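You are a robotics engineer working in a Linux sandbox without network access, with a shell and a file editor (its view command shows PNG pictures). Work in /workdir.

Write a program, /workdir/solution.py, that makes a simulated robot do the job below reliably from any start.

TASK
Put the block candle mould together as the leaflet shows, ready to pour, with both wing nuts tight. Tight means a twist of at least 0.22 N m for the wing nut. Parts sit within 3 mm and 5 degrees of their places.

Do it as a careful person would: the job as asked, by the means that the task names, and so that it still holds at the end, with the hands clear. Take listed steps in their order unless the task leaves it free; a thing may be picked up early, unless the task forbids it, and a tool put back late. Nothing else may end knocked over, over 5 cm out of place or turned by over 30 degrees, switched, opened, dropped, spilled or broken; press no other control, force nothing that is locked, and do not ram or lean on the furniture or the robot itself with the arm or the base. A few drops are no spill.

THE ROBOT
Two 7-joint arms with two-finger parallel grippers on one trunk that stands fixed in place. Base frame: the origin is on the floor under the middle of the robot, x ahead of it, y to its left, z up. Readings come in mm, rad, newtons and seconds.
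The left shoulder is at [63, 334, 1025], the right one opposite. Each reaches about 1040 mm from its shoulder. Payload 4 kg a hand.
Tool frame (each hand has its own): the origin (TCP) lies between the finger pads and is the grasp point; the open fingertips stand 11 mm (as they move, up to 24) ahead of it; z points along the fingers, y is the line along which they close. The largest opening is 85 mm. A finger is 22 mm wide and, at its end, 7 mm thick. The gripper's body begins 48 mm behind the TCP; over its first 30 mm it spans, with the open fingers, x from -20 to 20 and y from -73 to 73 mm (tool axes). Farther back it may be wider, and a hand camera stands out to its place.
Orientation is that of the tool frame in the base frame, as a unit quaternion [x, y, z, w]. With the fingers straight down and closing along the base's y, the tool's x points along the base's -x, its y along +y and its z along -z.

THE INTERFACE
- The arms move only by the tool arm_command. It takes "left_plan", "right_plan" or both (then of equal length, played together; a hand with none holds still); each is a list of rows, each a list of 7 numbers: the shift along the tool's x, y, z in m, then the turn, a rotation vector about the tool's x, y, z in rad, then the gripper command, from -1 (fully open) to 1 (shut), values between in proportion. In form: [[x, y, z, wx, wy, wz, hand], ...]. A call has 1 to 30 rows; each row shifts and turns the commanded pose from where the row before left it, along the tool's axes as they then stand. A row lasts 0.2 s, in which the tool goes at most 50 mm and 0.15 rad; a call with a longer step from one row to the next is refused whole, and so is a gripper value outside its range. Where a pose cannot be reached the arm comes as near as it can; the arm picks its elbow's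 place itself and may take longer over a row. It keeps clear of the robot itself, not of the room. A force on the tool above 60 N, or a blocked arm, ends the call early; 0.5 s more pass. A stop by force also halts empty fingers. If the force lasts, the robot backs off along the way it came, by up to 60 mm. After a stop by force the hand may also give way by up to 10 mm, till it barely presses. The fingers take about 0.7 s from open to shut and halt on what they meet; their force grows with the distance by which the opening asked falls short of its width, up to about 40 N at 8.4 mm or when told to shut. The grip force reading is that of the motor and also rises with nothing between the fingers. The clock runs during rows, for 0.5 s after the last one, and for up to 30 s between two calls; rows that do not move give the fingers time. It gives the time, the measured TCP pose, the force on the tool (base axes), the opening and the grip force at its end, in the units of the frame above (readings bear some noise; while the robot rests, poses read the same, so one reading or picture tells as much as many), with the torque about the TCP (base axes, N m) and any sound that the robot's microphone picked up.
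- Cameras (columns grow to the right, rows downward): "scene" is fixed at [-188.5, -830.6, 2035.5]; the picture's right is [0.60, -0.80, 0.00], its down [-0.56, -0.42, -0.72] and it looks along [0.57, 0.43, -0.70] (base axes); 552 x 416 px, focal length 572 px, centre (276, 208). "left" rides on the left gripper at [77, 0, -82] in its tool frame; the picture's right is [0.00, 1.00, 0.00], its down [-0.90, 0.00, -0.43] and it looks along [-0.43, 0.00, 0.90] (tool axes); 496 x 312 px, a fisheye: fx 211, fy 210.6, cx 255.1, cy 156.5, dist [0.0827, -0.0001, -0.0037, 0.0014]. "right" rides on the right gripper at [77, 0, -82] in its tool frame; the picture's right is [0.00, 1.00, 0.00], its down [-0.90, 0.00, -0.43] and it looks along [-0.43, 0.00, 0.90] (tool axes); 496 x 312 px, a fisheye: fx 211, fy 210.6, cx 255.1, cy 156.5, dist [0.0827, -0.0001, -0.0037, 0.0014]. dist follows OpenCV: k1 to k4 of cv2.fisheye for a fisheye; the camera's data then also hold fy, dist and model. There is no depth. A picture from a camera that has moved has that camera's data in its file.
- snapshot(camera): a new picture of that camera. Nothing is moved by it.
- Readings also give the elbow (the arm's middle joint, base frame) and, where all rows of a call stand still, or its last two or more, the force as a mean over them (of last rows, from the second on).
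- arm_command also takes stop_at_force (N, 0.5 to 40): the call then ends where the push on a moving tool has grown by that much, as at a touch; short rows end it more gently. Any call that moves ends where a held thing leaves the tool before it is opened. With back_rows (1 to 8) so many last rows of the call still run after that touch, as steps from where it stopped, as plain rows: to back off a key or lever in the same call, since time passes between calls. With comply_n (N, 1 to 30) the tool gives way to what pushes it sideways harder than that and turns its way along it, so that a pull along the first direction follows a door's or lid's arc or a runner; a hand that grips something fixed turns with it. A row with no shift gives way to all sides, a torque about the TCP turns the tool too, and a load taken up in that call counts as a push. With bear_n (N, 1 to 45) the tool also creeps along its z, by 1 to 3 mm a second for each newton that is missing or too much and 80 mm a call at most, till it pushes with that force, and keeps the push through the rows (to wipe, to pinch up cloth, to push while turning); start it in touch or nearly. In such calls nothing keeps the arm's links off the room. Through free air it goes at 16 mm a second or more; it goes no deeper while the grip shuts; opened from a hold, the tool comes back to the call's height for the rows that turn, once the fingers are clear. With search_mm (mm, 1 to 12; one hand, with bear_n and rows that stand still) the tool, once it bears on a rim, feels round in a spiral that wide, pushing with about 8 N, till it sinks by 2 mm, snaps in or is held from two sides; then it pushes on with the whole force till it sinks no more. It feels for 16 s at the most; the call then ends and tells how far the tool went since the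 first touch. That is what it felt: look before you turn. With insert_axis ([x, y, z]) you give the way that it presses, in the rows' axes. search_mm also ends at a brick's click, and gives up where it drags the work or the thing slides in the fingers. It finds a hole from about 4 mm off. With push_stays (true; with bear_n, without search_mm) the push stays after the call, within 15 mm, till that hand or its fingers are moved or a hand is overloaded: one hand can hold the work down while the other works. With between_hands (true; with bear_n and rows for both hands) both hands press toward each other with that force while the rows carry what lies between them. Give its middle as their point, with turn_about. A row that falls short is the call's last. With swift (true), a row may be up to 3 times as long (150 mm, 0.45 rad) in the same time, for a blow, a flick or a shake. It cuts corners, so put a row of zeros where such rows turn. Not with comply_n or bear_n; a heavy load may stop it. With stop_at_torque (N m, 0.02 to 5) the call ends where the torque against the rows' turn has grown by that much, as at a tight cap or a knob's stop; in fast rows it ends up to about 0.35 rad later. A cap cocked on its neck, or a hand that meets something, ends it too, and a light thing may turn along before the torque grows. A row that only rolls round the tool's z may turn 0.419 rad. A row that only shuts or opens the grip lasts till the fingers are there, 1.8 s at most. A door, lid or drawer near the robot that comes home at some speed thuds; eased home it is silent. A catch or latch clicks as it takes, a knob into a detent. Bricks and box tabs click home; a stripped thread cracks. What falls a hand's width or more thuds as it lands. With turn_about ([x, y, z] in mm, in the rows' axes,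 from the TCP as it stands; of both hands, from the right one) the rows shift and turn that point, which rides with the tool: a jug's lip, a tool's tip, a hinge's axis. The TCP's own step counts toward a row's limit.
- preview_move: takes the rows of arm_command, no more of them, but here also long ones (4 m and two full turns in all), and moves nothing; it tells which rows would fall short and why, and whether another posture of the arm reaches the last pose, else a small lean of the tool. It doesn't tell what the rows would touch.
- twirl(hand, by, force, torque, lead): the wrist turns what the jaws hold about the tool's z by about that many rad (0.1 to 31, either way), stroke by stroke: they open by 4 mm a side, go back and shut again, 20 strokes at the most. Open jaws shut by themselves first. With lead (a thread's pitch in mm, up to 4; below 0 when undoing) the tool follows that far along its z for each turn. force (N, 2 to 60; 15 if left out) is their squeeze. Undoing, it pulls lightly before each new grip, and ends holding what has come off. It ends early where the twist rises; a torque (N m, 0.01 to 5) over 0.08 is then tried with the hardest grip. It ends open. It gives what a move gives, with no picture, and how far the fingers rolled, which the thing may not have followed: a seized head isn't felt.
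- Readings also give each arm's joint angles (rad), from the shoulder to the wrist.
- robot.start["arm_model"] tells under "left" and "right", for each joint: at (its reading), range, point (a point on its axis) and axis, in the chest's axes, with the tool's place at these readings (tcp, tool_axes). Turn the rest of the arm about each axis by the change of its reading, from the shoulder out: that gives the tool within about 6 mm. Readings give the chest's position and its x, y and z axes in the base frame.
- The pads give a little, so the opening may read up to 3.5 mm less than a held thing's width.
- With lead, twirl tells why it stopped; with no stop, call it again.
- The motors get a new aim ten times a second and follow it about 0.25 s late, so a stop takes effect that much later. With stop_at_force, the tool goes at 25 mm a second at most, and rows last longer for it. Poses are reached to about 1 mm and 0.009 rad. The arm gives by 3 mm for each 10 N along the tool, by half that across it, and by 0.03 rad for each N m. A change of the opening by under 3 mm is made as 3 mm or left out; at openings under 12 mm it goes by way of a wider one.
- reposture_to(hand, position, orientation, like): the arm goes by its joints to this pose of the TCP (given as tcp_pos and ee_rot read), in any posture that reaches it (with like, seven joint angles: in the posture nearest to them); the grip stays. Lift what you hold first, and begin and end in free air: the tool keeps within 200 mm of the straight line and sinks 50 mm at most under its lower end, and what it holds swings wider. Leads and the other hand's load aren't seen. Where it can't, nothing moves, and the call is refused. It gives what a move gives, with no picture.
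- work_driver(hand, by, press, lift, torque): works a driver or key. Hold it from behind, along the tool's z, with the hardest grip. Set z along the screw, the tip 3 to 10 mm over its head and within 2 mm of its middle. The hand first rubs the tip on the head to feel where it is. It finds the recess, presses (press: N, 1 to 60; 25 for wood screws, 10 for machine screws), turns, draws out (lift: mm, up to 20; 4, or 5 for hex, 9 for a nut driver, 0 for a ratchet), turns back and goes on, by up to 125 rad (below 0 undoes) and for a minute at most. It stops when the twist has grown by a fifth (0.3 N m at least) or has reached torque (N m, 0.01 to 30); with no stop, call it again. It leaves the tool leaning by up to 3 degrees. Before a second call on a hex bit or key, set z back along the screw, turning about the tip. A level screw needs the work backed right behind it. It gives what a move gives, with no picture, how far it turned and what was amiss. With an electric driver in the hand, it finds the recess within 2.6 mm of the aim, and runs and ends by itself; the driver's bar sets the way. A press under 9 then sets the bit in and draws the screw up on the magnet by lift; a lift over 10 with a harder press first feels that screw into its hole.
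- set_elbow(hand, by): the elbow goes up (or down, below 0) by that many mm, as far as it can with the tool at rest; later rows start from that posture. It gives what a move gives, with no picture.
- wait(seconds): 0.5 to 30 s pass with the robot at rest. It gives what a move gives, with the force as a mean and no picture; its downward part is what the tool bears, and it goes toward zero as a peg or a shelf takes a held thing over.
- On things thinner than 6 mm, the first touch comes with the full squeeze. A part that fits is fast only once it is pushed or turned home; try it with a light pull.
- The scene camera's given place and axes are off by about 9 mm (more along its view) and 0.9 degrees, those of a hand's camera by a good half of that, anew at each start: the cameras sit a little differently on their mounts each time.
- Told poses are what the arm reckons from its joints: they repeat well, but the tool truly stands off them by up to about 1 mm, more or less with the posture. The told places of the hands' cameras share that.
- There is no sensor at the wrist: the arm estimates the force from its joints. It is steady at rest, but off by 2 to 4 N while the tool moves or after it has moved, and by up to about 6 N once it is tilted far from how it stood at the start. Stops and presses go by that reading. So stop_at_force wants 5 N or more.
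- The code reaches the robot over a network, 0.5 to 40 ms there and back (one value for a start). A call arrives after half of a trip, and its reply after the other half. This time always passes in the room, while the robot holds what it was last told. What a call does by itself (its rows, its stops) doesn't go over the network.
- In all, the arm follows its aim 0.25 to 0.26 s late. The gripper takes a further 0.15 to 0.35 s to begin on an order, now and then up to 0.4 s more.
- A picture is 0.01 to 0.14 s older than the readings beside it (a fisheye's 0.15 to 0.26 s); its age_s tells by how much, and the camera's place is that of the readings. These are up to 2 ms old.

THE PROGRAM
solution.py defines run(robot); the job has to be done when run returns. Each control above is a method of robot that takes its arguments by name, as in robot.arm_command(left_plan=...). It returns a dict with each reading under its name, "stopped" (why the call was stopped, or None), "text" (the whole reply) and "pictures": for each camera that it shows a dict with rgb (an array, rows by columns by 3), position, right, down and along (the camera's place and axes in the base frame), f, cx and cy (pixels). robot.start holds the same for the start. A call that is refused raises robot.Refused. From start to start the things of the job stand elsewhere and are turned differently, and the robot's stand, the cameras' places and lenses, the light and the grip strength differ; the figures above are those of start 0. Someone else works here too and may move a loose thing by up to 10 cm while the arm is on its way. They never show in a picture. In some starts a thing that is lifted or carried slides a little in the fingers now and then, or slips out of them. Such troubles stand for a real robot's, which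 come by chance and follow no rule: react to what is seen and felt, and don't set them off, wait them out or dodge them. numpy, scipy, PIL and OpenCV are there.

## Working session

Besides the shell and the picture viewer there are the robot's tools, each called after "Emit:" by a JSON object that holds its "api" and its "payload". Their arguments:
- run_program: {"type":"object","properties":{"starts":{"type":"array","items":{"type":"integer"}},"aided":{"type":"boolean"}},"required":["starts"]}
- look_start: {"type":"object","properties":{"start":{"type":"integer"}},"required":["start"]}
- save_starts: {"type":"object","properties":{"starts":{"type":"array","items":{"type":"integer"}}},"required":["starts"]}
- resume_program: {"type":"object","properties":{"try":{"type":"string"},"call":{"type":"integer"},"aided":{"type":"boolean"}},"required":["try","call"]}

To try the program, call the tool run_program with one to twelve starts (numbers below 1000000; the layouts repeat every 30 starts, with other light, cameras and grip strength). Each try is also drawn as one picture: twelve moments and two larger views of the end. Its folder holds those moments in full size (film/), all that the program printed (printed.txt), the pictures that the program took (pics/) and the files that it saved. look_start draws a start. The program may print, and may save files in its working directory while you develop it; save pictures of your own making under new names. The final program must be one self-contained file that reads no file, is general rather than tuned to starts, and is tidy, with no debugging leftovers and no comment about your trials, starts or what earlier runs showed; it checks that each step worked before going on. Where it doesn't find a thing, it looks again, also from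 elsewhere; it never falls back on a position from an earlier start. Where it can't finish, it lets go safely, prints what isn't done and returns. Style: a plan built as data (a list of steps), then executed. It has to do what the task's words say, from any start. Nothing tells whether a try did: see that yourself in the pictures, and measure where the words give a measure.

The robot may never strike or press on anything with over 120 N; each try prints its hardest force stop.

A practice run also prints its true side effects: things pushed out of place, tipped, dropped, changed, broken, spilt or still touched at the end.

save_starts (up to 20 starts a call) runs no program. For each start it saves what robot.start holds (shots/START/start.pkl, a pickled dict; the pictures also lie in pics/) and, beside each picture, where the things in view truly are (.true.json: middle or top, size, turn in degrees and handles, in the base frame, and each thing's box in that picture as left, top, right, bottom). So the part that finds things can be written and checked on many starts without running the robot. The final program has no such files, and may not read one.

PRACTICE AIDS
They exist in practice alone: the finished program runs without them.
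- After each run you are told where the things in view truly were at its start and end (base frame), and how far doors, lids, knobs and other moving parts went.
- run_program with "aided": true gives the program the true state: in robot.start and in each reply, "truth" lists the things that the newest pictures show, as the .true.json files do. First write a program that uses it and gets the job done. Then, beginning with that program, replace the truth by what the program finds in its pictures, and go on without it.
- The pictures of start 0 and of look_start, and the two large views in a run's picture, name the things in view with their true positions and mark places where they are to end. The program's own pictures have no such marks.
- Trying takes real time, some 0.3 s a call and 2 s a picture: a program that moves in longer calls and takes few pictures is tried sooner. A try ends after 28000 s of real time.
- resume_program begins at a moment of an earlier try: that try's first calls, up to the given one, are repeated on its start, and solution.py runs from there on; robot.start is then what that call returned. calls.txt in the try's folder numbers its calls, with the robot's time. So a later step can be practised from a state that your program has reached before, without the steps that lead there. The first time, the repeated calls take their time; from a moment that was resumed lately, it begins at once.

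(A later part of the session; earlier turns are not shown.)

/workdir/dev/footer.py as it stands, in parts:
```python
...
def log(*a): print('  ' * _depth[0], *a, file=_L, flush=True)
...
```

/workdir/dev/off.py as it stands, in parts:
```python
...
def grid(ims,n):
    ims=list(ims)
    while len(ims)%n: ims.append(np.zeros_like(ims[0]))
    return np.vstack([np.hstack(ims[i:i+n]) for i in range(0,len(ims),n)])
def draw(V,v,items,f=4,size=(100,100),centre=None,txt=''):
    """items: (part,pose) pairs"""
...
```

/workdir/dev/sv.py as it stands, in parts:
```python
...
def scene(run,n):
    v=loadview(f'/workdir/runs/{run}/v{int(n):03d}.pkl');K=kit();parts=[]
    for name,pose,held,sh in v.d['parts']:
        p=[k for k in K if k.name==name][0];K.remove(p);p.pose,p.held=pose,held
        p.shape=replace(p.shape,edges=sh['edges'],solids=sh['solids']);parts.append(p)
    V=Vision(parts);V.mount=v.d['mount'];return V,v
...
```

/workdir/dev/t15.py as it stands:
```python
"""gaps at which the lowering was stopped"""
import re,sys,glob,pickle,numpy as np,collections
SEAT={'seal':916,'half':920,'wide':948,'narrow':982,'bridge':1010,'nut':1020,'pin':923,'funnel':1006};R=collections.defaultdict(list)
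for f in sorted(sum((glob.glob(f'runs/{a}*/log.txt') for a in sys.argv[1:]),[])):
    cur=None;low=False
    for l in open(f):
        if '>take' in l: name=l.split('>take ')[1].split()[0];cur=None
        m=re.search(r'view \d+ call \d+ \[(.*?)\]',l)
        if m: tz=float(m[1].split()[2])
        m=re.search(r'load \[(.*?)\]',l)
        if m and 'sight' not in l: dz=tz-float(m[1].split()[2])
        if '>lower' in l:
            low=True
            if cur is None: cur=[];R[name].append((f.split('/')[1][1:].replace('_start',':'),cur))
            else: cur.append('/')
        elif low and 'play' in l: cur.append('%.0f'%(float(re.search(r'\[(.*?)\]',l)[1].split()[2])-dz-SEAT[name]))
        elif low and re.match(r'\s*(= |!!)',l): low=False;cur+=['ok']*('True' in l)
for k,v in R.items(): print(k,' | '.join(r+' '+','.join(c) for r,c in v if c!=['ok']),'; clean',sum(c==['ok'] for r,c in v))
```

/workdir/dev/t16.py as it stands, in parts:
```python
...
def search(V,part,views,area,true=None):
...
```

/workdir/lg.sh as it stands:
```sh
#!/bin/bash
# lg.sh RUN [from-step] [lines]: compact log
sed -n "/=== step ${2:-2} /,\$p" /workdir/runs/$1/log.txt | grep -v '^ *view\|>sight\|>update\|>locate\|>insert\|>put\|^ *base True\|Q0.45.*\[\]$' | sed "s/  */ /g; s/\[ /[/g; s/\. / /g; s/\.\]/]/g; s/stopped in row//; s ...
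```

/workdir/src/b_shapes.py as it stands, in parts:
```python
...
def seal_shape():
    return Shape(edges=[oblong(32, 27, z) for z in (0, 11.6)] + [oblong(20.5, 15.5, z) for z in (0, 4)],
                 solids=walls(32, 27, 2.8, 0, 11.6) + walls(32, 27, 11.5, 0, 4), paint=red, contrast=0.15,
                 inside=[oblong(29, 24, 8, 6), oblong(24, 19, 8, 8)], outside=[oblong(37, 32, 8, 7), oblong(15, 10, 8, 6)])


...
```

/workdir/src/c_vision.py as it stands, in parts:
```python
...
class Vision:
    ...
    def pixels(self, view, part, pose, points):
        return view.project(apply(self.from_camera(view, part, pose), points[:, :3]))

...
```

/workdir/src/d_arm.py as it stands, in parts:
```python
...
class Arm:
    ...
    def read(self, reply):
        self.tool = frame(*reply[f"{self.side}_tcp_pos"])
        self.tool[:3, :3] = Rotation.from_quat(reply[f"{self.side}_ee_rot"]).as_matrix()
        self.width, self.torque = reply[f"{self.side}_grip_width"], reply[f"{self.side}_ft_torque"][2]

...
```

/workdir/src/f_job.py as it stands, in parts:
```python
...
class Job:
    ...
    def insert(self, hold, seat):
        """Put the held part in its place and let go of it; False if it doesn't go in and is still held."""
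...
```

Emit:
{"api": "run_program", "payload": {"starts": [2,5,8,9,13,22,23,29,27,28], "aided": true}}

```text
start 2: the program ran to its end; ended at 1394 s after 882 calls; force stops 0; side effects: none; picture: runs/029_start2/film.png
truly, at the start (base frame, mm): mould base middle [696.0, -237.0, 967.0], turned -80.0 degrees; mould seal middle [555.0, -159.0, 906.0], turned -88.0 degrees; mould half middle [650.0, 65.0, 945.0], turned -110.0 degrees; mould half middle [649.0, 165.0, 945.0], turned 74.0 degrees; wide clamp band middle [565.0, -32.0, 907.0], turned -89.0 degrees; narrow clamp band middle [563.0, 122.0, 907.0], turned -65.0 degrees; mould bridge middle [542.0, -478.0, 921.0], turned -92.0 degrees; wick pin middle [683.0, -434.0, 968.0], turned -92.0 degrees; filling funnel middle [680.0, -524.0, 963.0], turned -92.0 degrees; wing nut middle [608.0, -436.0, 918.0], turned -100.0 degrees; wing nut middle [605.0, -526.0, 918.0], turned -84.0 degrees; fittings rack middle [612.0, -481.0, 922.0], turned -92.0 degrees
truly, at the end (base frame, mm): mould base middle [684.0, -239.0, 967.0], turned -82.0 degrees; mould seal middle [685.0, -240.0, 922.0], turned -82.0 degrees; mould half middle [686.0, -254.0, 965.0], turned -82.0 degrees; mould half middle [682.0, -225.0, 965.0], turned 98.0 degrees; wide clamp band middle [684.0, -239.0, 955.0], turned -82.0 degrees; narrow clamp band middle [684.0, -239.0, 989.0], turned -82.0 degrees; mould bridge middle [685.0, -239.0, 1015.0], turned -82.0 degrees; wick pin middle [685.0, -239.0, 980.0], turned -85.0 degrees; filling funnel middle [687.0, -252.0, 1040.0], turned -53.0 degrees; wing nut middle [693.0, -297.0, 1031.0], turned -21.0 degrees; wing nut middle [676.0, -182.0, 1031.0],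 turned -30.0 degrees; fittings rack middle [612.0, -481.0, 922.0], turned -92.0 degrees
truly, parts that move: top black chest drawer slides from 0 (shut) to 353 (open) mm: 0 at the start, 0 to 0 on the way, 0 at the end; second black chest drawer slides from 0 (shut) to 353 (open) mm: 0 at the start, 0 to 0 on the way, 0 at the end
The mould is ready to pour.

start 5: the program ran to its end; ended at 1491 s after 1022 calls; force stops 0; side effects: none; picture: runs/029_start5/film.png
truly, at the start (base frame, mm): mould base middle [660.0, -236.0, 967.0], turned -83.0 degrees; mould seal middle [615.0, -81.0, 906.0], turned -90.0 degrees; mould half middle [635.0, 72.0, 945.0], turned -81.0 degrees; mould half middle [667.0, 129.0, 945.0], turned 116.0 degrees; wide clamp band middle [540.0, -43.0, 907.0], turned -83.0 degrees; narrow clamp band middle [532.0, 91.0, 907.0], turned -84.0 degrees; mould bridge middle [649.0, -453.0, 921.0], turned -92.0 degrees; wick pin middle [790.0, -407.0, 968.0], turned -92.0 degrees; filling funnel middle [787.0, -497.0, 963.0], turned -92.0 degrees; wing nut middle [715.0, -410.0, 918.0], turned -100.0 degrees; wing nut middle [712.0, -500.0, 918.0], turned -84.0 degrees; fittings rack middle [719.0, -455.0, 922.0], turned -92.0 degrees; leaflet middle [832.0, 82.0, 1033.0], turned -90.0 degrees
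truly, at the end (base frame, mm): mould base middle [659.0, -236.0, 967.0], turned -83.0 degrees; mould seal middle [660.0, -236.0, 922.0], turned -83.0 degrees; mould half middle [661.0, -250.0, 965.0], turned -83.0 degrees; mould half middle [658.0, -222.0, 965.0], turned 97.0 degrees; wide clamp band middle [660.0, -237.0, 955.0], turned -84.0 degrees; narrow clamp band middle [660.0, -236.0, 989.0], turned -84.0 degrees; mould bridge middle [659.0, -237.0, 1015.0], turned -83.0 degrees; wick pin middle [570.0, -248.0, 913.0], turned -84.0 degrees; filling funnel middle [787.0, -497.0, 963.0], turned -92.0 degrees; wing nut middle [652.0, -179.0, 1031.0], turned 162.0 degrees; wing nut middle [667.0, -294.0, 1031.0], turned -30.0 degrees; fittings rack middle [719.0, -455.0, 922.0], turned -92.0 degrees
truly, parts that move: top black chest drawer slides from 0 (shut) to 353 (open) mm: 0 at the start, 0 to 0 on the way, 0 at the end; second black chest drawer slides from 0 (shut) to 353 (open) mm: 0 at the start, 0 to 0 on the way, 0 at the end
Stopped, as the pin can't be found. Not done: push the wick pin in; set the funnel in

start 8: the program ran to its end; ended at 1024 s after 660 calls; force stops 0; side effects: none; picture: runs/029_start8/film.png
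truly, at the start (base frame, mm): mould base middle [637.0, -226.0, 967.0], turned -87.0 degrees; mould seal middle [655.0, -58.0, 906.0], turned -91.0 degrees; mould half middle [655.0, 53.0, 945.0], turned -71.0 degrees; mould half middle [641.0, 155.0, 945.0], turned 121.0 degrees; wide clamp band middle [570.0, -74.0, 907.0], turned -102.0 degrees; narrow clamp band middle [559.0, 58.0, 907.0], turned -51.0 degrees; mould bridge middle [565.0, -502.0, 921.0], turned -81.0 degrees; wick pin middle [695.0, -431.0, 968.0], turned -81.0 degrees; filling funnel middle [709.0, -519.0, 963.0], turned -81.0 degrees; wing nut middle [622.0, -447.0, 918.0], turned -89.0 degrees; wing nut middle [636.0, -536.0, 918.0], turned -73.0 degrees; fittings rack middle [634.0, -491.0, 922.0], turned -81.0 degrees; leaflet middle [808.0, 94.0, 1033.0], turned -88.0 degrees
truly, at the end (base frame, mm): mould base middle [636.0, -226.0, 967.0], turned -88.0 degrees; mould seal middle [636.0, -227.0, 922.0], turned -88.0 degrees; mould half middle [637.0, -241.0, 965.0], turned -88.0 degrees; mould half middle [635.0, -212.0, 965.0], turned 92.0 degrees; wide clamp band middle [636.0, -226.0, 955.0], turned -88.0 degrees; narrow clamp band middle [636.0, -226.0, 989.0], turned -88.0 degrees; mould bridge middle [636.0, -227.0, 1015.0], turned -87.0 degrees; wick pin middle [636.0, -227.0, 980.0], turned -77.0 degrees; filling funnel middle [636.0, -241.0, 1040.0], turned -49.0 degrees; wing nut middle [634.0, -169.0, 1031.0], turned -28.0 degrees; wing nut middle [639.0, -284.0, 1031.0], turned -19.0 degrees; fittings rack middle [634.0, -491.0, 922.0], turned -81.0 degrees
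truly, parts that move: top black chest drawer slides from 0 (shut) to 353 (open) mm: 0 at the start, 0 to 0 on the way, 0 at the end; second black chest drawer slides from 0 (shut) to 353 (open) mm: 0 at the start, 0 to 0 on the way, 0 at the end
The mould is ready to pour.

start 9: the program ran to its end; ended at 1045 s after 656 calls; force stops 0; side effects: none; picture: runs/029_start9/film.png
truly, at the start (base frame, mm): mould base middle [644.0, -229.0, 967.0], turned -89.0 degrees; mould seal middle [658.0, -45.0, 906.0], turned -78.0 degrees; mould half middle [665.0, 67.0, 945.0], turned -92.0 degrees; mould half middle [584.0, 155.0, 945.0], turned 79.0 degrees; wide clamp band middle [559.0, -61.0, 907.0], turned -116.0 degrees; narrow clamp band middle [539.0, 45.0, 907.0], turned -94.0 degrees; mould bridge middle [587.0, -489.0, 921.0], turned -95.0 degrees; wick pin middle [730.0, -451.0, 968.0], turned -95.0 degrees; filling funnel middle [723.0, -540.0, 963.0], turned -95.0 degrees; wing nut middle [656.0, -449.0, 918.0], turned -103.0 degrees; wing nut middle [648.0, -539.0, 918.0], turned -87.0 degrees; fittings rack middle [657.0, -494.0, 922.0], turned -95.0 degrees
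truly, at the end (base frame, mm): mould base middle [643.0, -229.0, 967.0], turned -89.0 degrees; mould seal middle [643.0, -229.0, 922.0], turned -89.0 degrees; mould half middle [643.0, -243.0, 965.0], turned -90.0 degrees; mould half middle [643.0, -215.0, 965.0], turned 90.0 degrees; wide clamp band middle [643.0, -229.0, 955.0], turned -90.0 degrees; narrow clamp band middle [643.0, -229.0, 989.0], turned -90.0 degrees; mould bridge middle [643.0, -230.0, 1015.0], turned -89.0 degrees; wick pin middle [641.0, -230.0, 988.0], turned -97.0 degrees; filling funnel middle [723.0, -540.0, 963.0], turned -95.0 degrees; wing nut middle [643.0, -171.0, 1031.0], turned 164.0 degrees; wing nut middle [644.0, -287.0, 1031.0], turned -39.0 degrees; fittings rack middle [657.0, -494.0, 922.0], turned -95.0 degrees
truly, parts that move: top black chest drawer slides from 0 (shut) to 353 (open) mm: 0 at the start, 0 to 0 on the way, 0 at the end; second black chest drawer slides from 0 (shut) to 353 (open) mm: 0 at the start, 0 to 0 on the way, 0 at the end
Stopped, as the pin can't be found. Not done: push the wick pin in; set the funnel in

start 13: the program ran to its end; ended at 1288 s after 811 calls; force stops 0; side effects: none; picture: runs/029_start13/film.png
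truly, at the start (base frame, mm): mould base middle [706.0, -231.0, 967.0], turned -103.0 degrees; mould seal middle [575.0, -146.0, 906.0], turned -108.0 degrees; mould half middle [636.0, 38.0, 945.0], turned -83.0 degrees; mould half middle [651.0, 164.0, 945.0], turned 116.0 degrees; wide clamp band middle [536.0, -47.0, 907.0], turned -92.0 degrees; narrow clamp band middle [564.0, 59.0, 907.0], turned -100.0 degrees; mould bridge middle [569.0, -481.0, 921.0], turned -84.0 degrees; wick pin middle [703.0, -418.0, 968.0], turned -84.0 degrees; filling funnel middle [712.0, -507.0, 963.0], turned -84.0 degrees; wing nut middle [629.0, -430.0, 918.0], turned -92.0 degrees; wing nut middle [638.0, -520.0, 918.0], turned -76.0 degrees; fittings rack middle [638.0, -474.0, 922.0], turned -84.0 degrees; leaflet middle [821.0, 97.0, 1033.0], turned -92.0 degrees
truly, at the end (base frame, mm): mould base middle [679.0, -231.0, 967.0], turned -85.0 degrees; mould seal middle [679.0, -231.0, 922.0], turned -85.0 degrees; mould half middle [680.0, -245.0, 965.0], turned -85.0 degrees; mould half middle [678.0, -216.0, 965.0], turned 95.0 degrees; wide clamp band middle [679.0, -230.0, 955.0], turned -85.0 degrees; narrow clamp band middle [679.0, -230.0, 989.0], turned -85.0 degrees; mould bridge middle [679.0, -231.0, 1015.0], turned -85.0 degrees; wick pin middle [677.0, -232.0, 988.0], turned -79.0 degrees; filling funnel middle [712.0, -507.0, 963.0], turned -84.0 degrees; wing nut middle [674.0, -173.0, 1031.0], turned -19.0 degrees; wing nut middle [684.0, -289.0, 1031.0], turned -29.0 degrees; fittings rack middle [638.0, -474.0, 922.0], turned -84.0 degrees
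truly, parts that move: top black chest drawer slides from 0 (shut) to 353 (open) mm: 0 at the start, 0 to 0 on the way, 0 at the end; second black chest drawer slides from 0 (shut) to 353 (open) mm: 0 at the start, 0 to 0 on the way, 0 at the end
Stopped, as the pin can't be brought to its place. Not done: push the wick pin in; set the funnel in

start 22: the program ran to its end; ended at 394 s after 253 calls; force stops 0; side effects: none; picture: runs/029_start22/film.png
truly, at the start (base frame, mm): mould base middle [627.0, -212.0, 967.0], turned -104.0 degrees; mould seal middle [766.0, -177.0, 906.0], turned -91.0 degrees; mould half middle [642.0, 21.0, 945.0], turned -110.0 degrees; mould half middle [658.0, 101.0, 945.0], turned 90.0 degrees; wide clamp band middle [561.0, -52.0, 907.0], turned -81.0 degrees; narrow clamp band middle [569.0, 143.0, 907.0], turned -65.0 degrees; mould bridge middle [575.0, -460.0, 921.0], turned -97.0 degrees; wick pin middle [720.0, -428.0, 968.0], turned -97.0 degrees; filling funnel middle [709.0, -516.0, 963.0], turned -97.0 degrees; wing nut middle [645.0, -423.0, 918.0], turned -105.0 degrees; wing nut middle [634.0, -512.0, 918.0], turned -89.0 degrees; leaflet middle [819.0, 102.0, 1033.0], turned -90.0 degrees
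truly, at the end (base frame, mm): mould base middle [627.0, -212.0, 967.0], turned -104.0 degrees; mould seal middle [626.0, -212.0, 923.0], turned 76.0 degrees; mould half middle [642.0, 21.0, 945.0], turned -110.0 degrees; mould half middle [658.0, 101.0, 945.0], turned 90.0 degrees; wide clamp band middle [561.0, -52.0, 907.0], turned -81.0 degrees; narrow clamp band middle [569.0, 143.0, 907.0], turned -65.0 degrees; mould bridge middle [575.0, -460.0, 921.0], turned -97.0 degrees; wick pin middle [720.0, -428.0, 968.0], turned -97.0 degrees; filling funnel middle [709.0, -516.0, 963.0], turned -97.0 degrees; wing nut middle [645.0, -423.0, 918.0], turned -105.0 degrees; wing nut middle [634.0, -512.0, 918.0], turned -89.0 degrees; fittings rack middle [645.0, -468.0, 922.0], turned -97.0 degrees
truly, parts that move: top black chest drawer slides from 0 (shut) to 353 (open) mm: 0 at the start, 0 to 0 on the way, 0 at the end; second black chest drawer slides from 0 (shut) to 353 (open) mm: 0 at the start, 0 to 0 on the way, 0 at the end
Stopped, as there is no room to take the seal. Not done: put the seal over the boss; stand the first half in the seal; stand the second half in the seal; slide the wide band on; slide the narrow band on; have the studs within reach; lay the bridge on the studs; screw the first wing nut tight; screw the second wing nut tight; push the wick pin in; set the funnel in

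start 23: the program ran to its end; ended at 1094 s after 709 calls; force stops 0; side effects: none; picture: runs/029_start23/film.png
truly, at the start (base frame, mm): mould base middle [624.0, -205.0, 967.0], turned -80.0 degrees; mould seal middle [665.0, -34.0, 906.0], turned -89.0 degrees; mould half middle [647.0, 42.0, 945.0], turned -70.0 degrees; mould half middle [633.0, 172.0, 945.0], turned 93.0 degrees; wide clamp band middle [567.0, -49.0, 907.0], turned -97.0 degrees; narrow clamp band middle [539.0, 124.0, 907.0], turned -78.0 degrees; mould bridge middle [608.0, -503.0, 921.0], turned -85.0 degrees; wick pin middle [743.0, -442.0, 968.0], turned -85.0 degrees; filling funnel middle [751.0, -531.0, 963.0], turned -85.0 degrees; wing nut middle [669.0, -453.0, 918.0], turned -93.0 degrees; wing nut middle [677.0, -542.0, 918.0], turned -77.0 degrees; fittings rack middle [678.0, -497.0, 922.0], turned -85.0 degrees; leaflet middle [825.0, 91.0, 1033.0], turned -90.0 degrees
truly, at the end (base frame, mm): mould base middle [624.0, -205.0, 967.0], turned -80.0 degrees; mould seal middle [625.0, -205.0, 922.0], turned -80.0 degrees; mould half middle [627.0, -219.0, 965.0], turned -79.0 degrees; mould half middle [622.0, -191.0, 965.0], turned 101.0 degrees; wide clamp band middle [624.0, -204.0, 955.0], turned -79.0 degrees; narrow clamp band middle [624.0, -204.0, 989.0], turned -79.0 degrees; mould bridge middle [624.0, -205.0, 1015.0], turned -80.0 degrees; wick pin middle [625.0, -205.0, 980.0], turned -73.0 degrees; filling funnel middle [627.0, -218.0, 1040.0], turned -46.0 degrees; wing nut middle [614.0, -148.0, 1031.0], turned -22.0 degrees; wing nut middle [635.0, -262.0, 1031.0], turned -27.0 degrees; fittings rack middle [678.0, -497.0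, 922.0], turned -85.0 degrees
truly, parts that move: top black chest drawer slides from 0 (shut) to 353 (open) mm: 0 at the start, 0 to 0 on the way, 0 at the end; second black chest drawer slides from 0 (shut) to 353 (open) mm: 0 at the start, 0 to 0 on the way, 0 at the end
The mould is ready to pour.

start 29: the program ran to its end; ended at 353 s after 231 calls; force stops 0; side effects: none; picture: runs/029_start29/film.png
truly, at the start (base frame, mm): mould base middle [634.0, -221.0, 967.0], turned -107.0 degrees; mould seal middle [657.0, -30.0, 906.0], turned -109.0 degrees; mould half middle [632.0, 63.0, 945.0], turned -100.0 degrees; mould half middle [673.0, 157.0, 945.0], turned 117.0 degrees; wide clamp band middle [565.0, -31.0, 907.0], turned -85.0 degrees; narrow clamp band middle [542.0, 88.0, 907.0], turned -76.0 degrees; mould bridge middle [623.0, -493.0, 921.0], turned -70.0 degrees; wick pin middle [738.0, -399.0, 968.0], turned -70.0 degrees; filling funnel middle [768.0, -483.0, 963.0], turned -70.0 degrees; wing nut middle [669.0, -429.0, 918.0], turned -78.0 degrees; wing nut middle [699.0, -513.0, 918.0], turned -62.0 degrees; leaflet middle [824.0, 90.0, 1033.0], turned -90.0 degrees; fittings rack middle [689.0, -469.0, 922.0], turned -70.0 degrees
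truly, at the end (base frame, mm): mould base middle [634.0, -221.0, 967.0], turned -107.0 degrees; mould seal middle [634.0, -221.0, 923.0], turned -107.0 degrees; mould half middle [632.0, 63.0, 945.0], turned -100.0 degrees; mould half middle [673.0, 157.0, 945.0], turned 117.0 degrees; wide clamp band middle [565.0, -31.0, 907.0], turned -85.0 degrees; narrow clamp band middle [542.0, 88.0, 907.0], turned -76.0 degrees; mould bridge middle [623.0, -493.0, 921.0], turned -70.0 degrees; wick pin middle [738.0, -399.0, 968.0], turned -70.0 degrees; filling funnel middle [768.0, -483.0, 963.0], turned -70.0 degrees; wing nut middle [669.0, -429.0, 918.0], turned -78.0 degrees; wing nut middle [699.0, -513.0, 918.0], turned -62.0 degrees; fittings rack middle [689.0, -469.0, 922.0], turned -70.0 degrees
truly, parts that move: top black chest drawer slides from 0 (shut) to 353 (open) mm: 0 at the start, 0 to 0 on the way, 0 at the end; second black chest drawer slides from 0 (shut) to 353 (open) mm: 0 at the start, 0 to 0 on the way, 0 at the end
Stopped, as there is no room to take the seal. Not done: put the seal over the boss; stand the first half in the seal; stand the second half in the seal; slide the wide band on; slide the narrow band on; have the studs within reach; lay the bridge on the studs; screw the first wing nut tight; screw the second wing nut tight; push the wick pin in; set the funnel in

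start 27: the program ran to its end; ended at 1075 s after 683 calls; force stops 0; side effects: none; picture: runs/029_start27/film.png
truly, at the start (base frame, mm): mould base middle [622.0, -219.0, 967.0], turned -92.0 degrees; mould seal middle [633.0, -21.0, 906.0], turned -75.0 degrees; mould half middle [634.0, 69.0, 945.0], turned -74.0 degrees; mould half middle [590.0, 156.0, 945.0], turned 67.0 degrees; wide clamp band middle [549.0, -6.0, 907.0], turned -77.0 degrees; narrow clamp band middle [553.0, 77.0, 907.0], turned -85.0 degrees; mould bridge middle [599.0, -468.0, 921.0], turned -104.0 degrees; wick pin middle [746.0, -452.0, 968.0], turned -104.0 degrees; filling funnel middle [725.0, -540.0, 963.0], turned -104.0 degrees; wing nut middle [672.0, -439.0, 918.0], turned -112.0 degrees; wing nut middle [651.0, -527.0, 918.0], turned -96.0 degrees; leaflet middle [808.0, 77.0, 1033.0], turned -89.0 degrees
truly, at the end (base frame, mm): mould base middle [621.0, -219.0, 967.0], turned -92.0 degrees; mould seal middle [622.0, -220.0, 922.0], turned -92.0 degrees; mould half middle [621.0, -233.0, 965.0], turned -92.0 degrees; mould half middle [622.0, -205.0, 965.0], turned 88.0 degrees; wide clamp band middle [621.0, -220.0, 955.0], turned -92.0 degrees; narrow clamp band middle [621.0, -219.0, 989.0], turned -92.0 degrees; mould bridge middle [621.0, -218.0, 1015.0], turned -92.0 degrees; wick pin middle [621.0, -218.0, 980.0], turned -105.0 degrees; filling funnel middle [621.0, -231.0, 1040.0], turned -75.0 degrees; wing nut middle [623.0, -161.0, 1031.0], turned 170.0 degrees; wing nut middle [619.0, -277.0, 1031.0], turned -37.0 degrees; fittings rack middle [667.0, -484.0, 922.0], turned -104.0 degrees
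truly, parts that move: top black chest drawer slides from 0 (shut) to 353 (open) mm: 0 at the start, 0 to 0 on the way, 0 at the end; second black chest drawer slides from 0 (shut) to 353 (open) mm: 0 at the start, 0 to 0 on the way, 0 at the end
The mould is ready to pour.

start 28: the program ran to its end; ended at 1181 s after 815 calls; force stops 0; side effects: none; picture: runs/029_start28/film.png
truly, at the start (base frame, mm): mould base middle [619.0, -211.0, 967.0], turned -76.0 degrees; mould seal middle [662.0, -46.0, 906.0], turned -78.0 degrees; mould half middle [649.0, 32.0, 945.0], turned -62.0 degrees; mould half middle [654.0, 146.0, 945.0], turned 125.0 degrees; wide clamp band middle [553.0, -52.0, 907.0], turned -92.0 degrees; narrow clamp band middle [560.0, 103.0, 907.0], turned -104.0 degrees; mould bridge middle [567.0, -490.0, 921.0], turned -79.0 degrees; wick pin middle [694.0, -414.0, 968.0], turned -79.0 degrees; filling funnel middle [712.0, -501.0, 963.0], turned -79.0 degrees; wing nut middle [621.0, -433.0, 918.0], turned -87.0 degrees; wing nut middle [639.0, -521.0, 918.0], turned -71.0 degrees; leaflet middle [823.0, 9.0, 1033.0], turned -88.0 degrees; fittings rack middle [635.0, -476.0, 922.0], turned -79.0 degrees
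truly, at the end (base frame, mm): mould base middle [619.0, -211.0, 967.0], turned -76.0 degrees; mould seal middle [619.0, -211.0, 922.0], turned -76.0 degrees; mould half middle [622.0, -225.0, 965.0], turned -76.0 degrees; mould half middle [615.0, -197.0, 965.0], turned 104.0 degrees; wide clamp band middle [619.0, -211.0, 955.0], turned -76.0 degrees; narrow clamp band middle [619.0, -211.0, 989.0], turned -76.0 degrees; mould bridge middle [618.0, -211.0, 1015.0], turned -76.0 degrees; wick pin middle [618.0, -211.0, 980.0], turned -65.0 degrees; filling funnel middle [622.0, -224.0, 1040.0], turned -66.0 degrees; wing nut middle [633.0, -267.0, 1031.0], turned -41.0 degrees; wing nut middle [605.0, -154.0, 1031.0], turned -27.0 degrees; fittings rack middle [635.0, -476.0, 922.0], turned -79.0 degrees
truly, parts that move: top black chest drawer slides from 0 (shut) to 353 (open) mm: 0 at the start, 0 to 0 on the way, 0 at the end; second black chest drawer slides from 0 (shut) to 353 (open) mm: 0 at the start, 0 to 0 on the way, 0 at the end
The mould is ready to pour.
```

```bash
cd /workdir; ./lg.sh 029_start29 2 30; ./lg.sh 029_start5 11 40; ./lg.sh 029_start9 11 30;  ./lg.sh 029_start13 11 24
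```

```text
 === step 2 call 70 t91.2
 >take seal lean0 c20.4 [call 70 t91.2]
 at [658.1 -28.79 900 71.49 0 ] TRUE [657 -30 900 -109] tilt 0
 = False
 = True [658.59 -29.3 900 71.57 0 ] w 43.9 TRUE [657 -30 900 -109] tilt 0
 >aim seal lean0 c20.4 [call 81 t119.9]
 load True [636.28 -222.12 1049.27 73.35 0.78] m0.74 inhand [0.67 0.69 29.03] TRUE [635 -222 1050 -107] tilt 0
 load True [634.75 -220.01 944.02 73.32 0.26] m0.77 inhand [0.42 0.61 28.28] TRUE [633 -220 944 -107] tilt 1
 = True
 >lower seal lean0 c20.4 [call 88 t132.5]
 = True
 = True
 >gap seal lean0 c20.4 [call 97 t142.3]
 gap 10.1 [-0.13 0.47 9.13 1.46 0.66 -0.18] [635.39 -221.22 925.13 72.75 1.61] m0.66 TRUE [634 -221 930 -107] tilt 0
 >press_seal seal lean0 c20.4 [call 104 t153.3]
 >press [call 104 t153.3]
 play {} [634.3 -221.4 948.6] yaw23 f [-0.3, 1.7, -0.5] T -0.16 w 63.4  4 the held
 = True
 = True
 >gap seal lean0 c20.4 [call 115 t176.4]
 gap 4.3 [-0.63 1.27 -2.15 1.5 2.52 -0.5 ] [634.65 -221.78 913.85 72.54 2.93] m0.79 TRUE [634 -221 916 -107] tilt 0
 at [633.77 -221.31 913.87 73.26 2.93] TRUE [634 -221 916 -107] tilt 0
 >take seal lean0 c26.0 [call 131 t196.5]
 at [633.34 -220.92 913.87 72.75 2.93] TRUE [634 -221 916 -107] tilt 0
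 = False
 = False [633.72 -221.88 913.89 72.9 2.93] w 65.9 TRUE [634 -221 916 -107] tilt 0
 at [634.32 -221.42 913.85 73.58 2.93] TRUE [635 -221 916 -107] tilt 0
 = False
 >make_room [call 148 t221.9]
 >take seal lean0 c20.9 [call 148 t221.9]
 === step 11 call 787 t1228.3
 >take pin lean25 c6.1 [call 787 t1228.3]
 at [787.45 -408.12 912 -0 0 ] TRUE [789 -408 912 -92] tilt 1
 = False
 = True [787.31 -408.21 912 -0 0 ] w 10.7 TRUE [789 -408 912 -92] tilt 1
 >aim pin lean25 c6.1 [call 798 t1243.1]
 load True [659.41 -235.77 1055.56 6.95 0.11] m0.60 inhand [-8.18 0.08 126.75] TRUE [660 -235 1055 -85] tilt 2
 load True [658.68 -235.47 1029.96 6.94 0.11] m0.58 inhand [-8.15 0.07 126.65] TRUE [660 -235 1029 -85] tilt 2
 = True
 >lower pin lean25 c6.1 [call 805 t1252.2]
 play F6} [650.1 -237.3 1147.1] yaw7 f [-0.2, -2.6, 1.5] T 0.04 w 10.7  4 the force
 = False
 >aim pin lean25 c6.1 [call 809 t1256.5]
 load True [658.66 -236.25 1055.55 6.81 0.18] m0.62 inhand [-8.4 0.15 126.43] TRUE [659 -236 1055 -85] tilt 1
 load True [658.79 -235.4 1029.97 6.8 0.27] m0.70 inhand [-8.24 0.15 126.37] TRUE [659 -235 1029 -85] tilt 1
 = True
 >lower pin lean25 c6.1 [call 816 t1262.4]
 play F6} [650.2 -236.6 1147.1] yaw7 f [-0.8, -2.3, 1.9] T 0.01 w 10.7  4 the force
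 play F6} [651.5 -236.6 1146.4] yaw7 f [-3.8, -3.2, 0.7] T 0.0 w 10.7  5 the force
 play F6} [651.1 -235.3 1147.1] yaw7 f [-2.3, -2.3, 0.6] T 0.01 w 10.7  5 the force
 play F6} [649.7 -235.5 1147 ] yaw7 f [-2.8, -2.0, 2.0] T 0.12 w 10.7  5 the force
 play F6} [648.7 -236.6 1146.6] yaw7 f [-2.8, -1.2, -1.6] T -0.09 w 10.7  6 the force
 play F6} [650 -238.3 1147 ] yaw7 f [-3.3, -1.5, 0.0] T -0.13 w 10.7  5 the force
 play F6} [651 -238.5 1146.9] yaw7 f [-1.5, 0.7, 0.1] T -0.19 w 10.7  5 the force
 = False
 >aim pin lean25 c6.1 [call 857 t1304.0]
 load True [659.91 -235.1 1054.95 6.82 0.3 ] m0.79 inhand [-8.48 0.14 126.2 ] TRUE [658 -235 1054 -87] tilt 2
 load True [659.06 -235.31 1030.44 6.82 0.3 ] m0.68 inhand [-8.52 0.15 126.1 ] TRUE [657 -235 1030 -87] tilt 2
 = True
 >lower pin lean25 c6.1 [call 864 t1309.9]
 play F6} [649.9 -236.8 1147 ] yaw6 f [-2.0, -1.9, 1.4] T -0.13 w 10.7  5 the force
 play F6} [651 -236.4 1146.5] yaw7 f [-0.1, -0.9, 2.9] T -0.05 w 10.7  6 the force
 play F6} [650.8 -236.1 1146.5] yaw7 f [-1.6, -1.5, 1.3] T -0.02 w 10.7  6 the force
 play F6} [649.2 -235.5 1146.6] yaw7 f [-2.8, -0.4, 0.0] T -0.05 w 10.7  5 the force
 play F6} [648.1 -236.4 1146.3] yaw7 f [-3.3, -1.3, 3.5] T -0.1 w 10.7  5 the force
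 play F6} [649.4 -237.2 1146 ] yaw7 f [-2.2, -1.8, 3.0] T -0.11 w 10.7  6 the force
 play F6} [650.2 -238.8 1146 ] yaw7 f [-1.8, -2.0, 0.8] T 0.14 w 10.7  5 the force
 play F6} [652.9 -236.5 1145.8] yaw7 f [-1.6, -1.5, 0.7] T -0.05 w 10.7  6 the force
 play F6} [652.2 -235.2 1145.5] yaw7 f [-2.1, -1.0, 2.3] T -0.09 w 10.7  5 the force
 play F6} [650.8 -234.5 1134.7] yaw7 f [-2.0, -3.1, 0.5] T 0.07 w 10.7  10 the forc
 === step 11 call 546 t912.3
 >take pin lean25 c6.4 [call 546 t912.3]
 at [729.69 -451.11 912 0 0 ] TRUE [730 -451 912 -95] tilt 1
 = False
 = True [729.61 -451.29 912 0 0 ] w 10.8 TRUE [730 -451 912 -95] tilt 1
 >aim pin lean25 c6.4 [call 558 t929.4]
 load True [644.51 -229.03 1055.15 0.7 0.14] m0.79 inhand [-8.26 0.13 126.53] TRUE [645 -229 1055 -95] tilt 1
 load True [642.58 -227.9 1029.57 0.67 0.16] m0.86 inhand [-8.23 0.14 126.52] TRUE [643 -228 1029 -95] tilt 1
 = True
 >lower pin lean25 c6.4 [call 565 t938.5]
 play F6} [635 -228.1 1146.2] yaw0 f [0.1, 1.4, -0.7] T -0.12 w 10.8  5 the force
 = False
 >aim pin lean25 c6.4 [call 574 t947.6]
 load True [643.64 -228.42 1055.38 0.69 0.17] m0.76 inhand [-8.42 0.33 126.44] TRUE [643 -228 1055 -95] tilt 1
 load True [643.9 -227.8 1029.59 0.7 0.09] m0.88 inhand [-8.38 0.3 126.41] TRUE [644 -228 1029 -95] tilt 1
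 = True
 >lower pin lean25 c6.4 [call 581 t953.5]
 play F6} [636.6 -228.8 1058.5] yaw1 f [1.3, 1.8, 2.0] T -0.13 w 10.8  20 the forc
 = True
 = True
 >gap pin lean25 c6.4 [call 591 t972.4]
 gap 10.0 [-2.21 -0.28 9.66 -0.01 2.04 -0 ] [641.18 -228.93 932.66 0.7 2.04] m0.75 TRUE [641 -230 932 -97] tilt 4
 at [632.55 -162.99 912 1 0 ] TRUE [641 -230 932 -97] tilt 4
 !! Trouble the pin can't be found
 !! Trouble the pin can't be found
 !! Trouble the pin can't be found
 >withdraw [call 655 t1041.6]
 === step 11 call 700 t1128.2
 >take pin lean25 c6.2 [call 700 t1128.2]
 at [701.46 -419.27 912 0 0 ] TRUE [702 -418 912 -84] tilt 1
 = False
 = True [701.59 -419.31 912 0 0 ] w 10.9 TRUE [702 -418 912 -84] tilt 1
 >aim pin lean25 c6.2 [call 711 t1142.9]
 load True [678.9 -230.57 1054.38 4.94 0.12] m0.87 inhand [-7.18 -0.56 127.91] TRUE [680 -230 1054 -79] tilt 1
 load True [678.53 -230.57 1029.98 4.94 0.11] m0.87 inhand [-7.32 -0.56 127.91] TRUE [680 -230 1030 -79] tilt 1
 = True
 >lower pin lean25 c6.2 [call 718 t1151.7]
 play F6} [671.4 -232.2 1147.8] yaw5 f [0.0, 1.4, 0.8] T 0.0 w 10.9  5 the force
 = False
 >aim pin lean25 c6.2 [call 727 t1160.8]
 load True [678.45 -230.86 1055.03 4.97 0.2 ] m0.76 inhand [-7.44 -0.5 127.86] TRUE [679 -231 1055 -79] tilt 1
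 load True [678.89 -231.57 1030.08 4.56 0.16] m0.77 inhand [-7.23 -0.43 127.93] TRUE [680 -231 1030 -79] tilt 1
 = True
 >lower pin lean25 c6.2 [call 734 t1166.7]
 play F6} [672.5 -231.8 1147.1] yaw5 f [-0.2, 1.1, -0.3] T 0.04 w 10.9  5 the force
 play F6} [673.4 -232.2 1147.9] yaw5 f [0.8, 1.6, 0.2] T -0.01 w 10.9  6 the force
 play F6} [675 -231 1064.3] yaw5 f [-0.1, 1.1, 0.3] T -0.04 w 10.9  17 the forc
 = True
 = True
 >gap pin lean25 c6.2 [call 749 t1190.1]
 gap 10.3 [-2.07 -0.65 10 -0.49 2.07 0 ] [677.39 -231.87 933 4.85 2.13] m0.76 TRUE [677 -232 931 -79] tilt 6
```

```bash
cd /workdir && python3 - <<'EOF'
import re,glob,collections,numpy as np
np.set_printoptions(suppress=True,precision=1,linewidth=200)
R=collections.defaultdict(list)
for f in sorted(glob.glob('runs/029_*/log.txt')):
    for l in open(f):
        m=re.search(r'>gap (\w+)',l)
        if m: name=m[1]
        m=re.search(r'^\s*gap (\S+) \[(.*?)\] \[(.*?)\] m(\S+) TRUE \[(.*?)\] tilt (\d+)',l)
        if m: R[name].append('%s:%s(%.1f,%s,m%s)'%(f.split('/')[1][9:],m[1],float(m[3].split()[2])-float(m[5].split()[2]),m[5].split()[2].rstrip('.'),m[4][1:]))
for k,v in R.items(): print(k,' '.join(v[:26]))
EOF
```

```text
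seal 13:13.8(-2.4,930,m.70) 13:2.4(1.3,916,m.91) 2:16.5(0.1,930,m.64) 2:3.7(-1.0,916,m.72) 22:15.3(-1.4,930,m.63) 22:4.1(-1.8,916,m.70) 23:10.5(-3.3,929,m.74) 23:3.4(-1.1,916,m.79) 27:15.4(1.6,929,m.72) 27:1.6(-0.3,916,m.98) 28:15.3(1.1,930,m.82) 28:3.8(-1.3,916,m.83) 29:10.1(-4.9,930,m.66) 29:4.3(-2.1,916,m.79) 5:10.1(-3.9,929,m.72) 5:1.9(0.3,916,m.82) 8:16.2(2.6,929,m.74) 8:2.9(1.7,916,m.89) 9:8.2(-6.5,930,m.70) 9:3.4(-1.4,916,m.90)
half 13:1.3(0.7,920,m.83) 13:1.0(0.5,920,m.86) 13:1.4(0.4,920,m.76) 13:1.4(0.6,920,m.74) 2:1.8(1.1,920,m.67) 2:2.9(2.6,920,m.72) 2:2.9(1.0,920,m.67) 2:2.3(0.9,920,m.62) 23:1.5(0.7,920,m.73) 23:1.6(0.8,920,m.69) 23:2.6(0.9,920,m.67) 23:2.9(0.7,920,m.69) 27:1.0(0.1,920,m.88) 27:1.0(0.1,920,m.88) 27:1.2(0.4,920,m.78) 27:1.3(0.2,920,m.76) 28:1.6(0.9,920,m.83) 28:1.4(0.9,920,m.86) 28:1.2(0.6,920,m.77) 28:1.0(0.6,920,m.79) 5:0.9(0.5,920,m.81) 5:1.0(0.6,920,m.80) 5:1.1(0.5,920,m.69) 5:1.0(0.1,920,m.73) 8:1.4(0.5,920,m.86) 8:1.2(0.6,920,m.89)
wide 13:0.8(0.3,948,m.89) 2:1.1(0.6,948,m.63) 23:1.1(-0.4,948,m.80) 27:1.5(-0.6,948,m.88) 28:0.8(0.0,948,m.91) 5:0.9(-0.5,948,m.86) 8:1.4(0.0,948,m.83) 9:1.8(-0.6,948,m.77)
narrow 13:0.9(0.1,982,m.86) 2:1.6(0.8,982,m.81) 23:1.5(0.4,982,m.91) 27:1.0(0.4,982,m.95) 28:1.4(0.9,982,m.96) 5:1.0(-0.2,982,m.90) 8:1.3(0.8,982,m.95) 9:1.1(-0.3,982,m.89)
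bridge 13:1.5(0.7,1010,m.91) 2:1.6(1.2,1010,m.76) 23:1.0(-0.3,1010,m.74) 27:1.5(0.9,1010,m.96) 28:1.0(0.6,1010,m.91) 5:1.3(0.4,1010,m.85) 8:1.3(0.6,1010,m.92) 9:1.5(0.4,1010,m.79)
nut 13:6.7(0.5,1026,m.78) 13:0.9(0.8,1020,m.75) 13:6.4(0.3,1026,m.74) 13:0.8(0.6,1020,m.76) 2:6.8(0.8,1026,m.64) 2:0.7(0.4,1020,m.70) 2:6.8(0.5,1026,m.58) 2:0.8(0.6,1020,m.65) 23:6.9(0.5,1026,m.69) 23:0.8(0.5,1020,m.71) 23:6.4(0.3,1026,m.68) 23:0.9(0.8,1020,m.73) 27:6.8(0.6,1026,m.76) 27:0.5(0.1,1020,m.79) 27:6.5(0.4,1026,m.76) 27:0.8(0.4,1020,m.76) 28:7.1(0.8,1026,m.72) 28:0.9(0.4,1020,m.73) 28:7.0(1.0,1026,m.73) 28:1.2(1.0,1020,m.77) 5:6.5(0.4,1026,m.71) 5:1.0(0.6,1020,m.72) 5:7.1(0.8,1026,m.69) 5:0.7(0.5,1020,m.69) 8:7.1(1.0,1026,m.71) 8:1.4(1.1,1020,m.75)
pin 13:10.3(2.0,931,m.76) 2:1.8(1.6,923,m.80) 23:1.0(0.8,923,m.79) 27:1.5(0.6,923,m.85) 28:1.1(1.0,923,m.84) 5:inf(37.0,898,m.35) 8:1.9(0.6,923,m.87) 9:10.0(0.7,932,m.75)
funnel 2:1.6(0.1,1006,m.68) 23:1.2(0.1,1006,m.66) 27:1.1(0.4,1006,m.81) 28:1.5(0.6,1006,m.79) 8:2.0(1.2,1006,m.78)
```

```bash
cd /workdir && grep -h 'TRUE' runs/029_*/log.txt | grep -A0 ' 930 .*tilt\| 912 .*tilt' | grep -v gap | sed 's/.*TRUE//' | awk '{print $(NF-3), $(NF-4), $NF}' | sort | uniq -c | sort -rn | head -5; grep -A3 '>gap seal' runs/029_start29/log.txt | grep view | cut -c1-40; grep -A12 '>take funnel' runs/029_*/log.txt | grep 'load' | sed 's/  */ /g' | cut -c1-160
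```

```text
     view 27 call 101 [ 561.2 -327.8 107
     view 28 call 104 [ 561.4 -114.4 107
     view 29 call 119 [ 561.3 -328.5 107
     view 30 call 122 [ 562.1 -114.5 107
runs/029_start2/log.txt- >sight_load [call 861 t1363.8]
runs/029_start2/log.txt- load True [ 687.19 -253.21 1055.46 7.83 0.21] m0.65 inhand [-4.27 0.28 78.34] TRUE [ 689. -253. 1054. -54.] tilt 0
runs/029_start23/log.txt- >sight_load [call 688 t1064.9]
runs/029_start23/log.txt- load True [ 625.42 -219.67 1057.25 10.42 0.37] m0.60 inhand [-4.58 0.43 77.68] TRUE [ 627. -219. 1056. -45.] tilt 0
runs/029_start27/log.txt- >sight_load [call 662 t1047.1]
runs/029_start27/log.txt- load True [ 621.77 -231.3 1055.95 -2.02 0.36] m0.78 inhand [-5.26 0.09 78.76] TRUE [ 622. -232. 1056. -76.] tilt 0
runs/029_start28/log.txt- >sight_load [call 799 t1158.0]
runs/029_start28/log.txt- load True [ 622.13 -222.89 1054.95 14.01 0.17] m0.76 inhand [-5.41 0.05 79.87] TRUE [ 622. -223. 1055. -65.] tilt 0
runs/029_start8/log.txt- >sight_load [call 591 t949.1]
runs/029_start8/log.txt- load True [ 634.67 -239.98 1055.65 2.79 0.41] m0.64 inhand [-4.73 -0.06 77.18] TRUE [ 636. -241. 1054. -48.] tilt 1
```

```bash
cd /workdir && cat > dev/t18.py <<'EOF'
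import sys;sys.path.insert(0,'/workdir/dev')
from sv import *
ims=[]
for run,ns in (('029_start29',(29,30)),('029_start27',None)):
    if ns is None:
        import re
        L=open(f'runs/{run}/log.txt').read().split('>gap seal')[2];ns=[int(x) for x in re.findall(r'view (\d+)',L)[:2]]
    for n in ns:
        V,v=scene(run,n);p=[p for p in V.parts if p.name=='seal'][0];p.shape=seal_shape()
        ims+=[draw(V,v,[],4,(90,80),V.pixels(v,p,p.pose,p.shape.edges).mean(0)),draw(V,v,[(p,p.pose)],4,(90,80),V.pixels(v,p,p.pose,p.shape.edges).mean(0))]
cv2.imwrite('view/a.png',grid(ims,4))
EOF
python3 dev/t18.py
```

```text
(no output)
```

View /workdir/view/a.png

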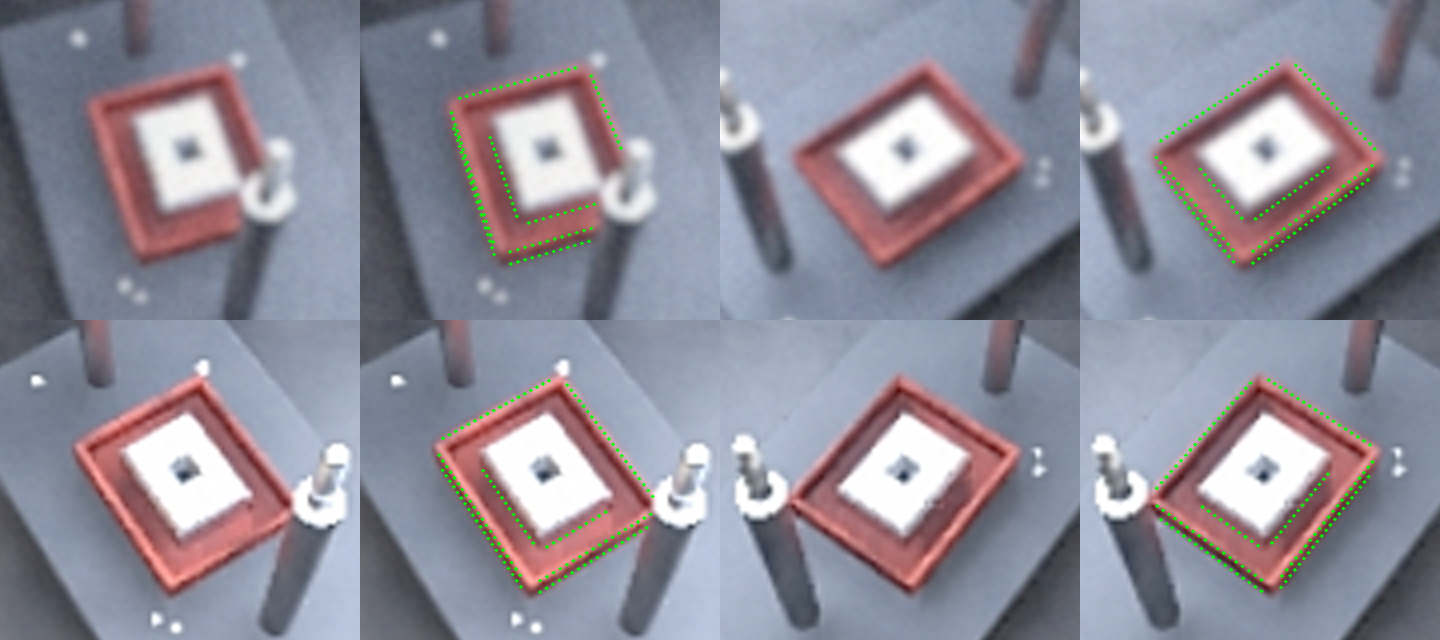

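```bash
cd /workdir && sed -i "s/m=re.search(r'load \\\\\[(.\*?)\\\\\]',l)/m=re.search(r'load \\\\w+ \\\\[(.*?)\\\\]',l)/" dev/t15.py && python3 dev/t15.py 029 | cut -c1-500; ./lg.sh 029_start5 11 70 | tail -30 | cut -c1-130; grep -h SLIP runs/029_*/log.txt | sed 's/.*SLIP/SLIP/'; grep -h -A1 '>wiggle' runs/029_*/log.txt | grep -v wiggle | grep -v '^--' | sed 's/  */ /g' | cut -c1-120 | head -20
```

```text
seal  ; clean 10
half 29:23 7,7,7,6,6,6,10 | 29:23 3,ok | 29:27 0,ok | 29:28 0,ok | 29:8 5,ok | 29:9 0,ok | 29:9 5,ok ; clean 9
wide 29:2 1,ok | 29:27 1,ok | 29:28 35,/,ok | 29:5 0,ok ; clean 4
narrow 29:13 0,ok | 29:23 1,ok | 29:28 0,ok ; clean 5
bridge 29:13 8,-1035,ok | 29:2 1,ok | 29:23 7,-1036,ok | 29:27 8,-1035,ok | 29:28 8,-1035,ok | 29:5 8,-1036,ok | 29:8 9,-1037,ok | 29:9 8,-1036,ok ; clean 0
nut 29:13 7,ok | 29:2 8,ok | 29:2 7,ok | 29:23 7,ok | 29:27 13,/,ok | 29:27 6,ok | 29:28 10,/,10,10,10,10,10,10,10,/,11,14,10,10,10,10,10,12,10,10,ok | 29:28 10,ok | 29:5 7,ok | 29:9 7,ok ; clean 6
pin 29:13 97,/,96,97,13,ok | 29:23 97,/,ok | 29:27 97,/,97,97,97,ok | 29:28 6,ok | 29:5 97,/,98,97,98,98,97,98,98,/,98,97,97,98,97,97,97,97,96,86,71,2,ok | 29:8 2,ok | 29:9 97,/,9,ok ; clean 1
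funnel 29:8 16,/,17,17,19,19,17,17,3,ok ; clean 4
 >aim pin lean25 c6.1 [call 857 t1304.0]
 load True [659.91 -235.1 1054.95 6.82 0.3 ] m0.79 inhand [-8.48 0.14 126.2 ] TRUE [658 -235 1054 -87] tilt 2
 load True [659.06 -235.31 1030.44 6.82 0.3 ] m0.68 inhand [-8.52 0.15 126.1 ] TRUE [657 -235 1030 -87] tilt 2
 = True
 >lower pin lean25 c6.1 [call 864 t1309.9]
 play F6} [649.9 -236.8 1147 ] yaw6 f [-2.0, -1.9, 1.4] T -0.13 w 10.7  5 the force
 play F6} [651 -236.4 1146.5] yaw7 f [-0.1, -0.9, 2.9] T -0.05 w 10.7  6 the force
 play F6} [650.8 -236.1 1146.5] yaw7 f [-1.6, -1.5, 1.3] T -0.02 w 10.7  6 the force
 play F6} [649.2 -235.5 1146.6] yaw7 f [-2.8, -0.4, 0.0] T -0.05 w 10.7  5 the force
 play F6} [648.1 -236.4 1146.3] yaw7 f [-3.3, -1.3, 3.5] T -0.1 w 10.7  5 the force
 play F6} [649.4 -237.2 1146 ] yaw7 f [-2.2, -1.8, 3.0] T -0.11 w 10.7  6 the force
 play F6} [650.2 -238.8 1146 ] yaw7 f [-1.8, -2.0, 0.8] T 0.14 w 10.7  5 the force
 play F6} [652.9 -236.5 1145.8] yaw7 f [-1.6, -1.5, 0.7] T -0.05 w 10.7  6 the force
 play F6} [652.2 -235.2 1145.5] yaw7 f [-2.1, -1.0, 2.3] T -0.09 w 10.7  5 the force
 play F6} [650.8 -234.5 1134.7] yaw7 f [-2.0, -3.1, 0.5] T 0.07 w 10.7  10 the forc
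 play F6} [649 -234.5 1119.9] yaw7 f [-2.0, -2.1, 0.6] T 0.14 w 10.7  12 the forc
 play F6} [647.4 -235.9 1050.8] yaw7 f [-2.2, -3.3, 1.7] T 0.06 w 10.7  8 the force
 = True
 = True
 >gap pin lean25 c6.1 [call 942 t1396.7]
 gap inf [-0.83 -0.03 11.96 -0.68 0.42 0 ] [657.77 -236.38 934.96 6.89 0.8 ] m0.35 TRUE [570 -248 898 -84] tilt 98
 at [664.57 -180.05 912 7 0 ] TRUE [570 -248 898 -84] tilt 98
 at [677.71 -308.84 912 7 0 ] TRUE [570 -248 898 -84] tilt 98
 = True
 at [661.72 -177.92 912 7 0 ] TRUE [570 -248 898 -84] tilt 98
 = True
 !! Trouble the pin can't be found
 !! Trouble the pin can't be found
 !! Trouble the pin can't be found
 >withdraw [call 1021 t1486.9]
SLIP seal moved [-5. -2. 70.]
SLIP half moved [ -17. -260.   30.]
SLIP nut moved [ 0.  0. 58.]
 play {'bear_n': 8, 'search_mm': 2, 'insert_axis': [0.005773105168698853, -0.002581599852022938, 0.99998000309952]} [ 67
 play {'bear_n': 8, 'search_mm': 2, 'insert_axis': [-0.0008142165816107088, -0.007165906131030854, 0.9999739930821596]} 
 play {'bear_n': 8, 'search_mm': 2, 'insert_axis': [0.008427073021967584, -0.002995670476247613, 0.9999600043995163]} [ 
 play {'bear_n': 8, 'search_mm': 2, 'insert_axis': [0.0017878605468773434, 0.008763316461316017, 0.9999600031197564]} [ 
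 play {'bear_n': 8, 'search_mm': 2, 'insert_axis': [0.004315667693587594, -0.0011719097629482535, 0.9999900007699408]} [
 play {'bear_n': 8, 'search_mm': 2, 'insert_axis': [-6.798110125385138e-05, 0.00282721403449841, 0.9999960011116913]} [ 
 play {'bear_n': 8, 'search_mm': 2, 'insert_axis': [0.004255212735629655, -0.004231205893679698, 0.9999819948685374]} [ 
```

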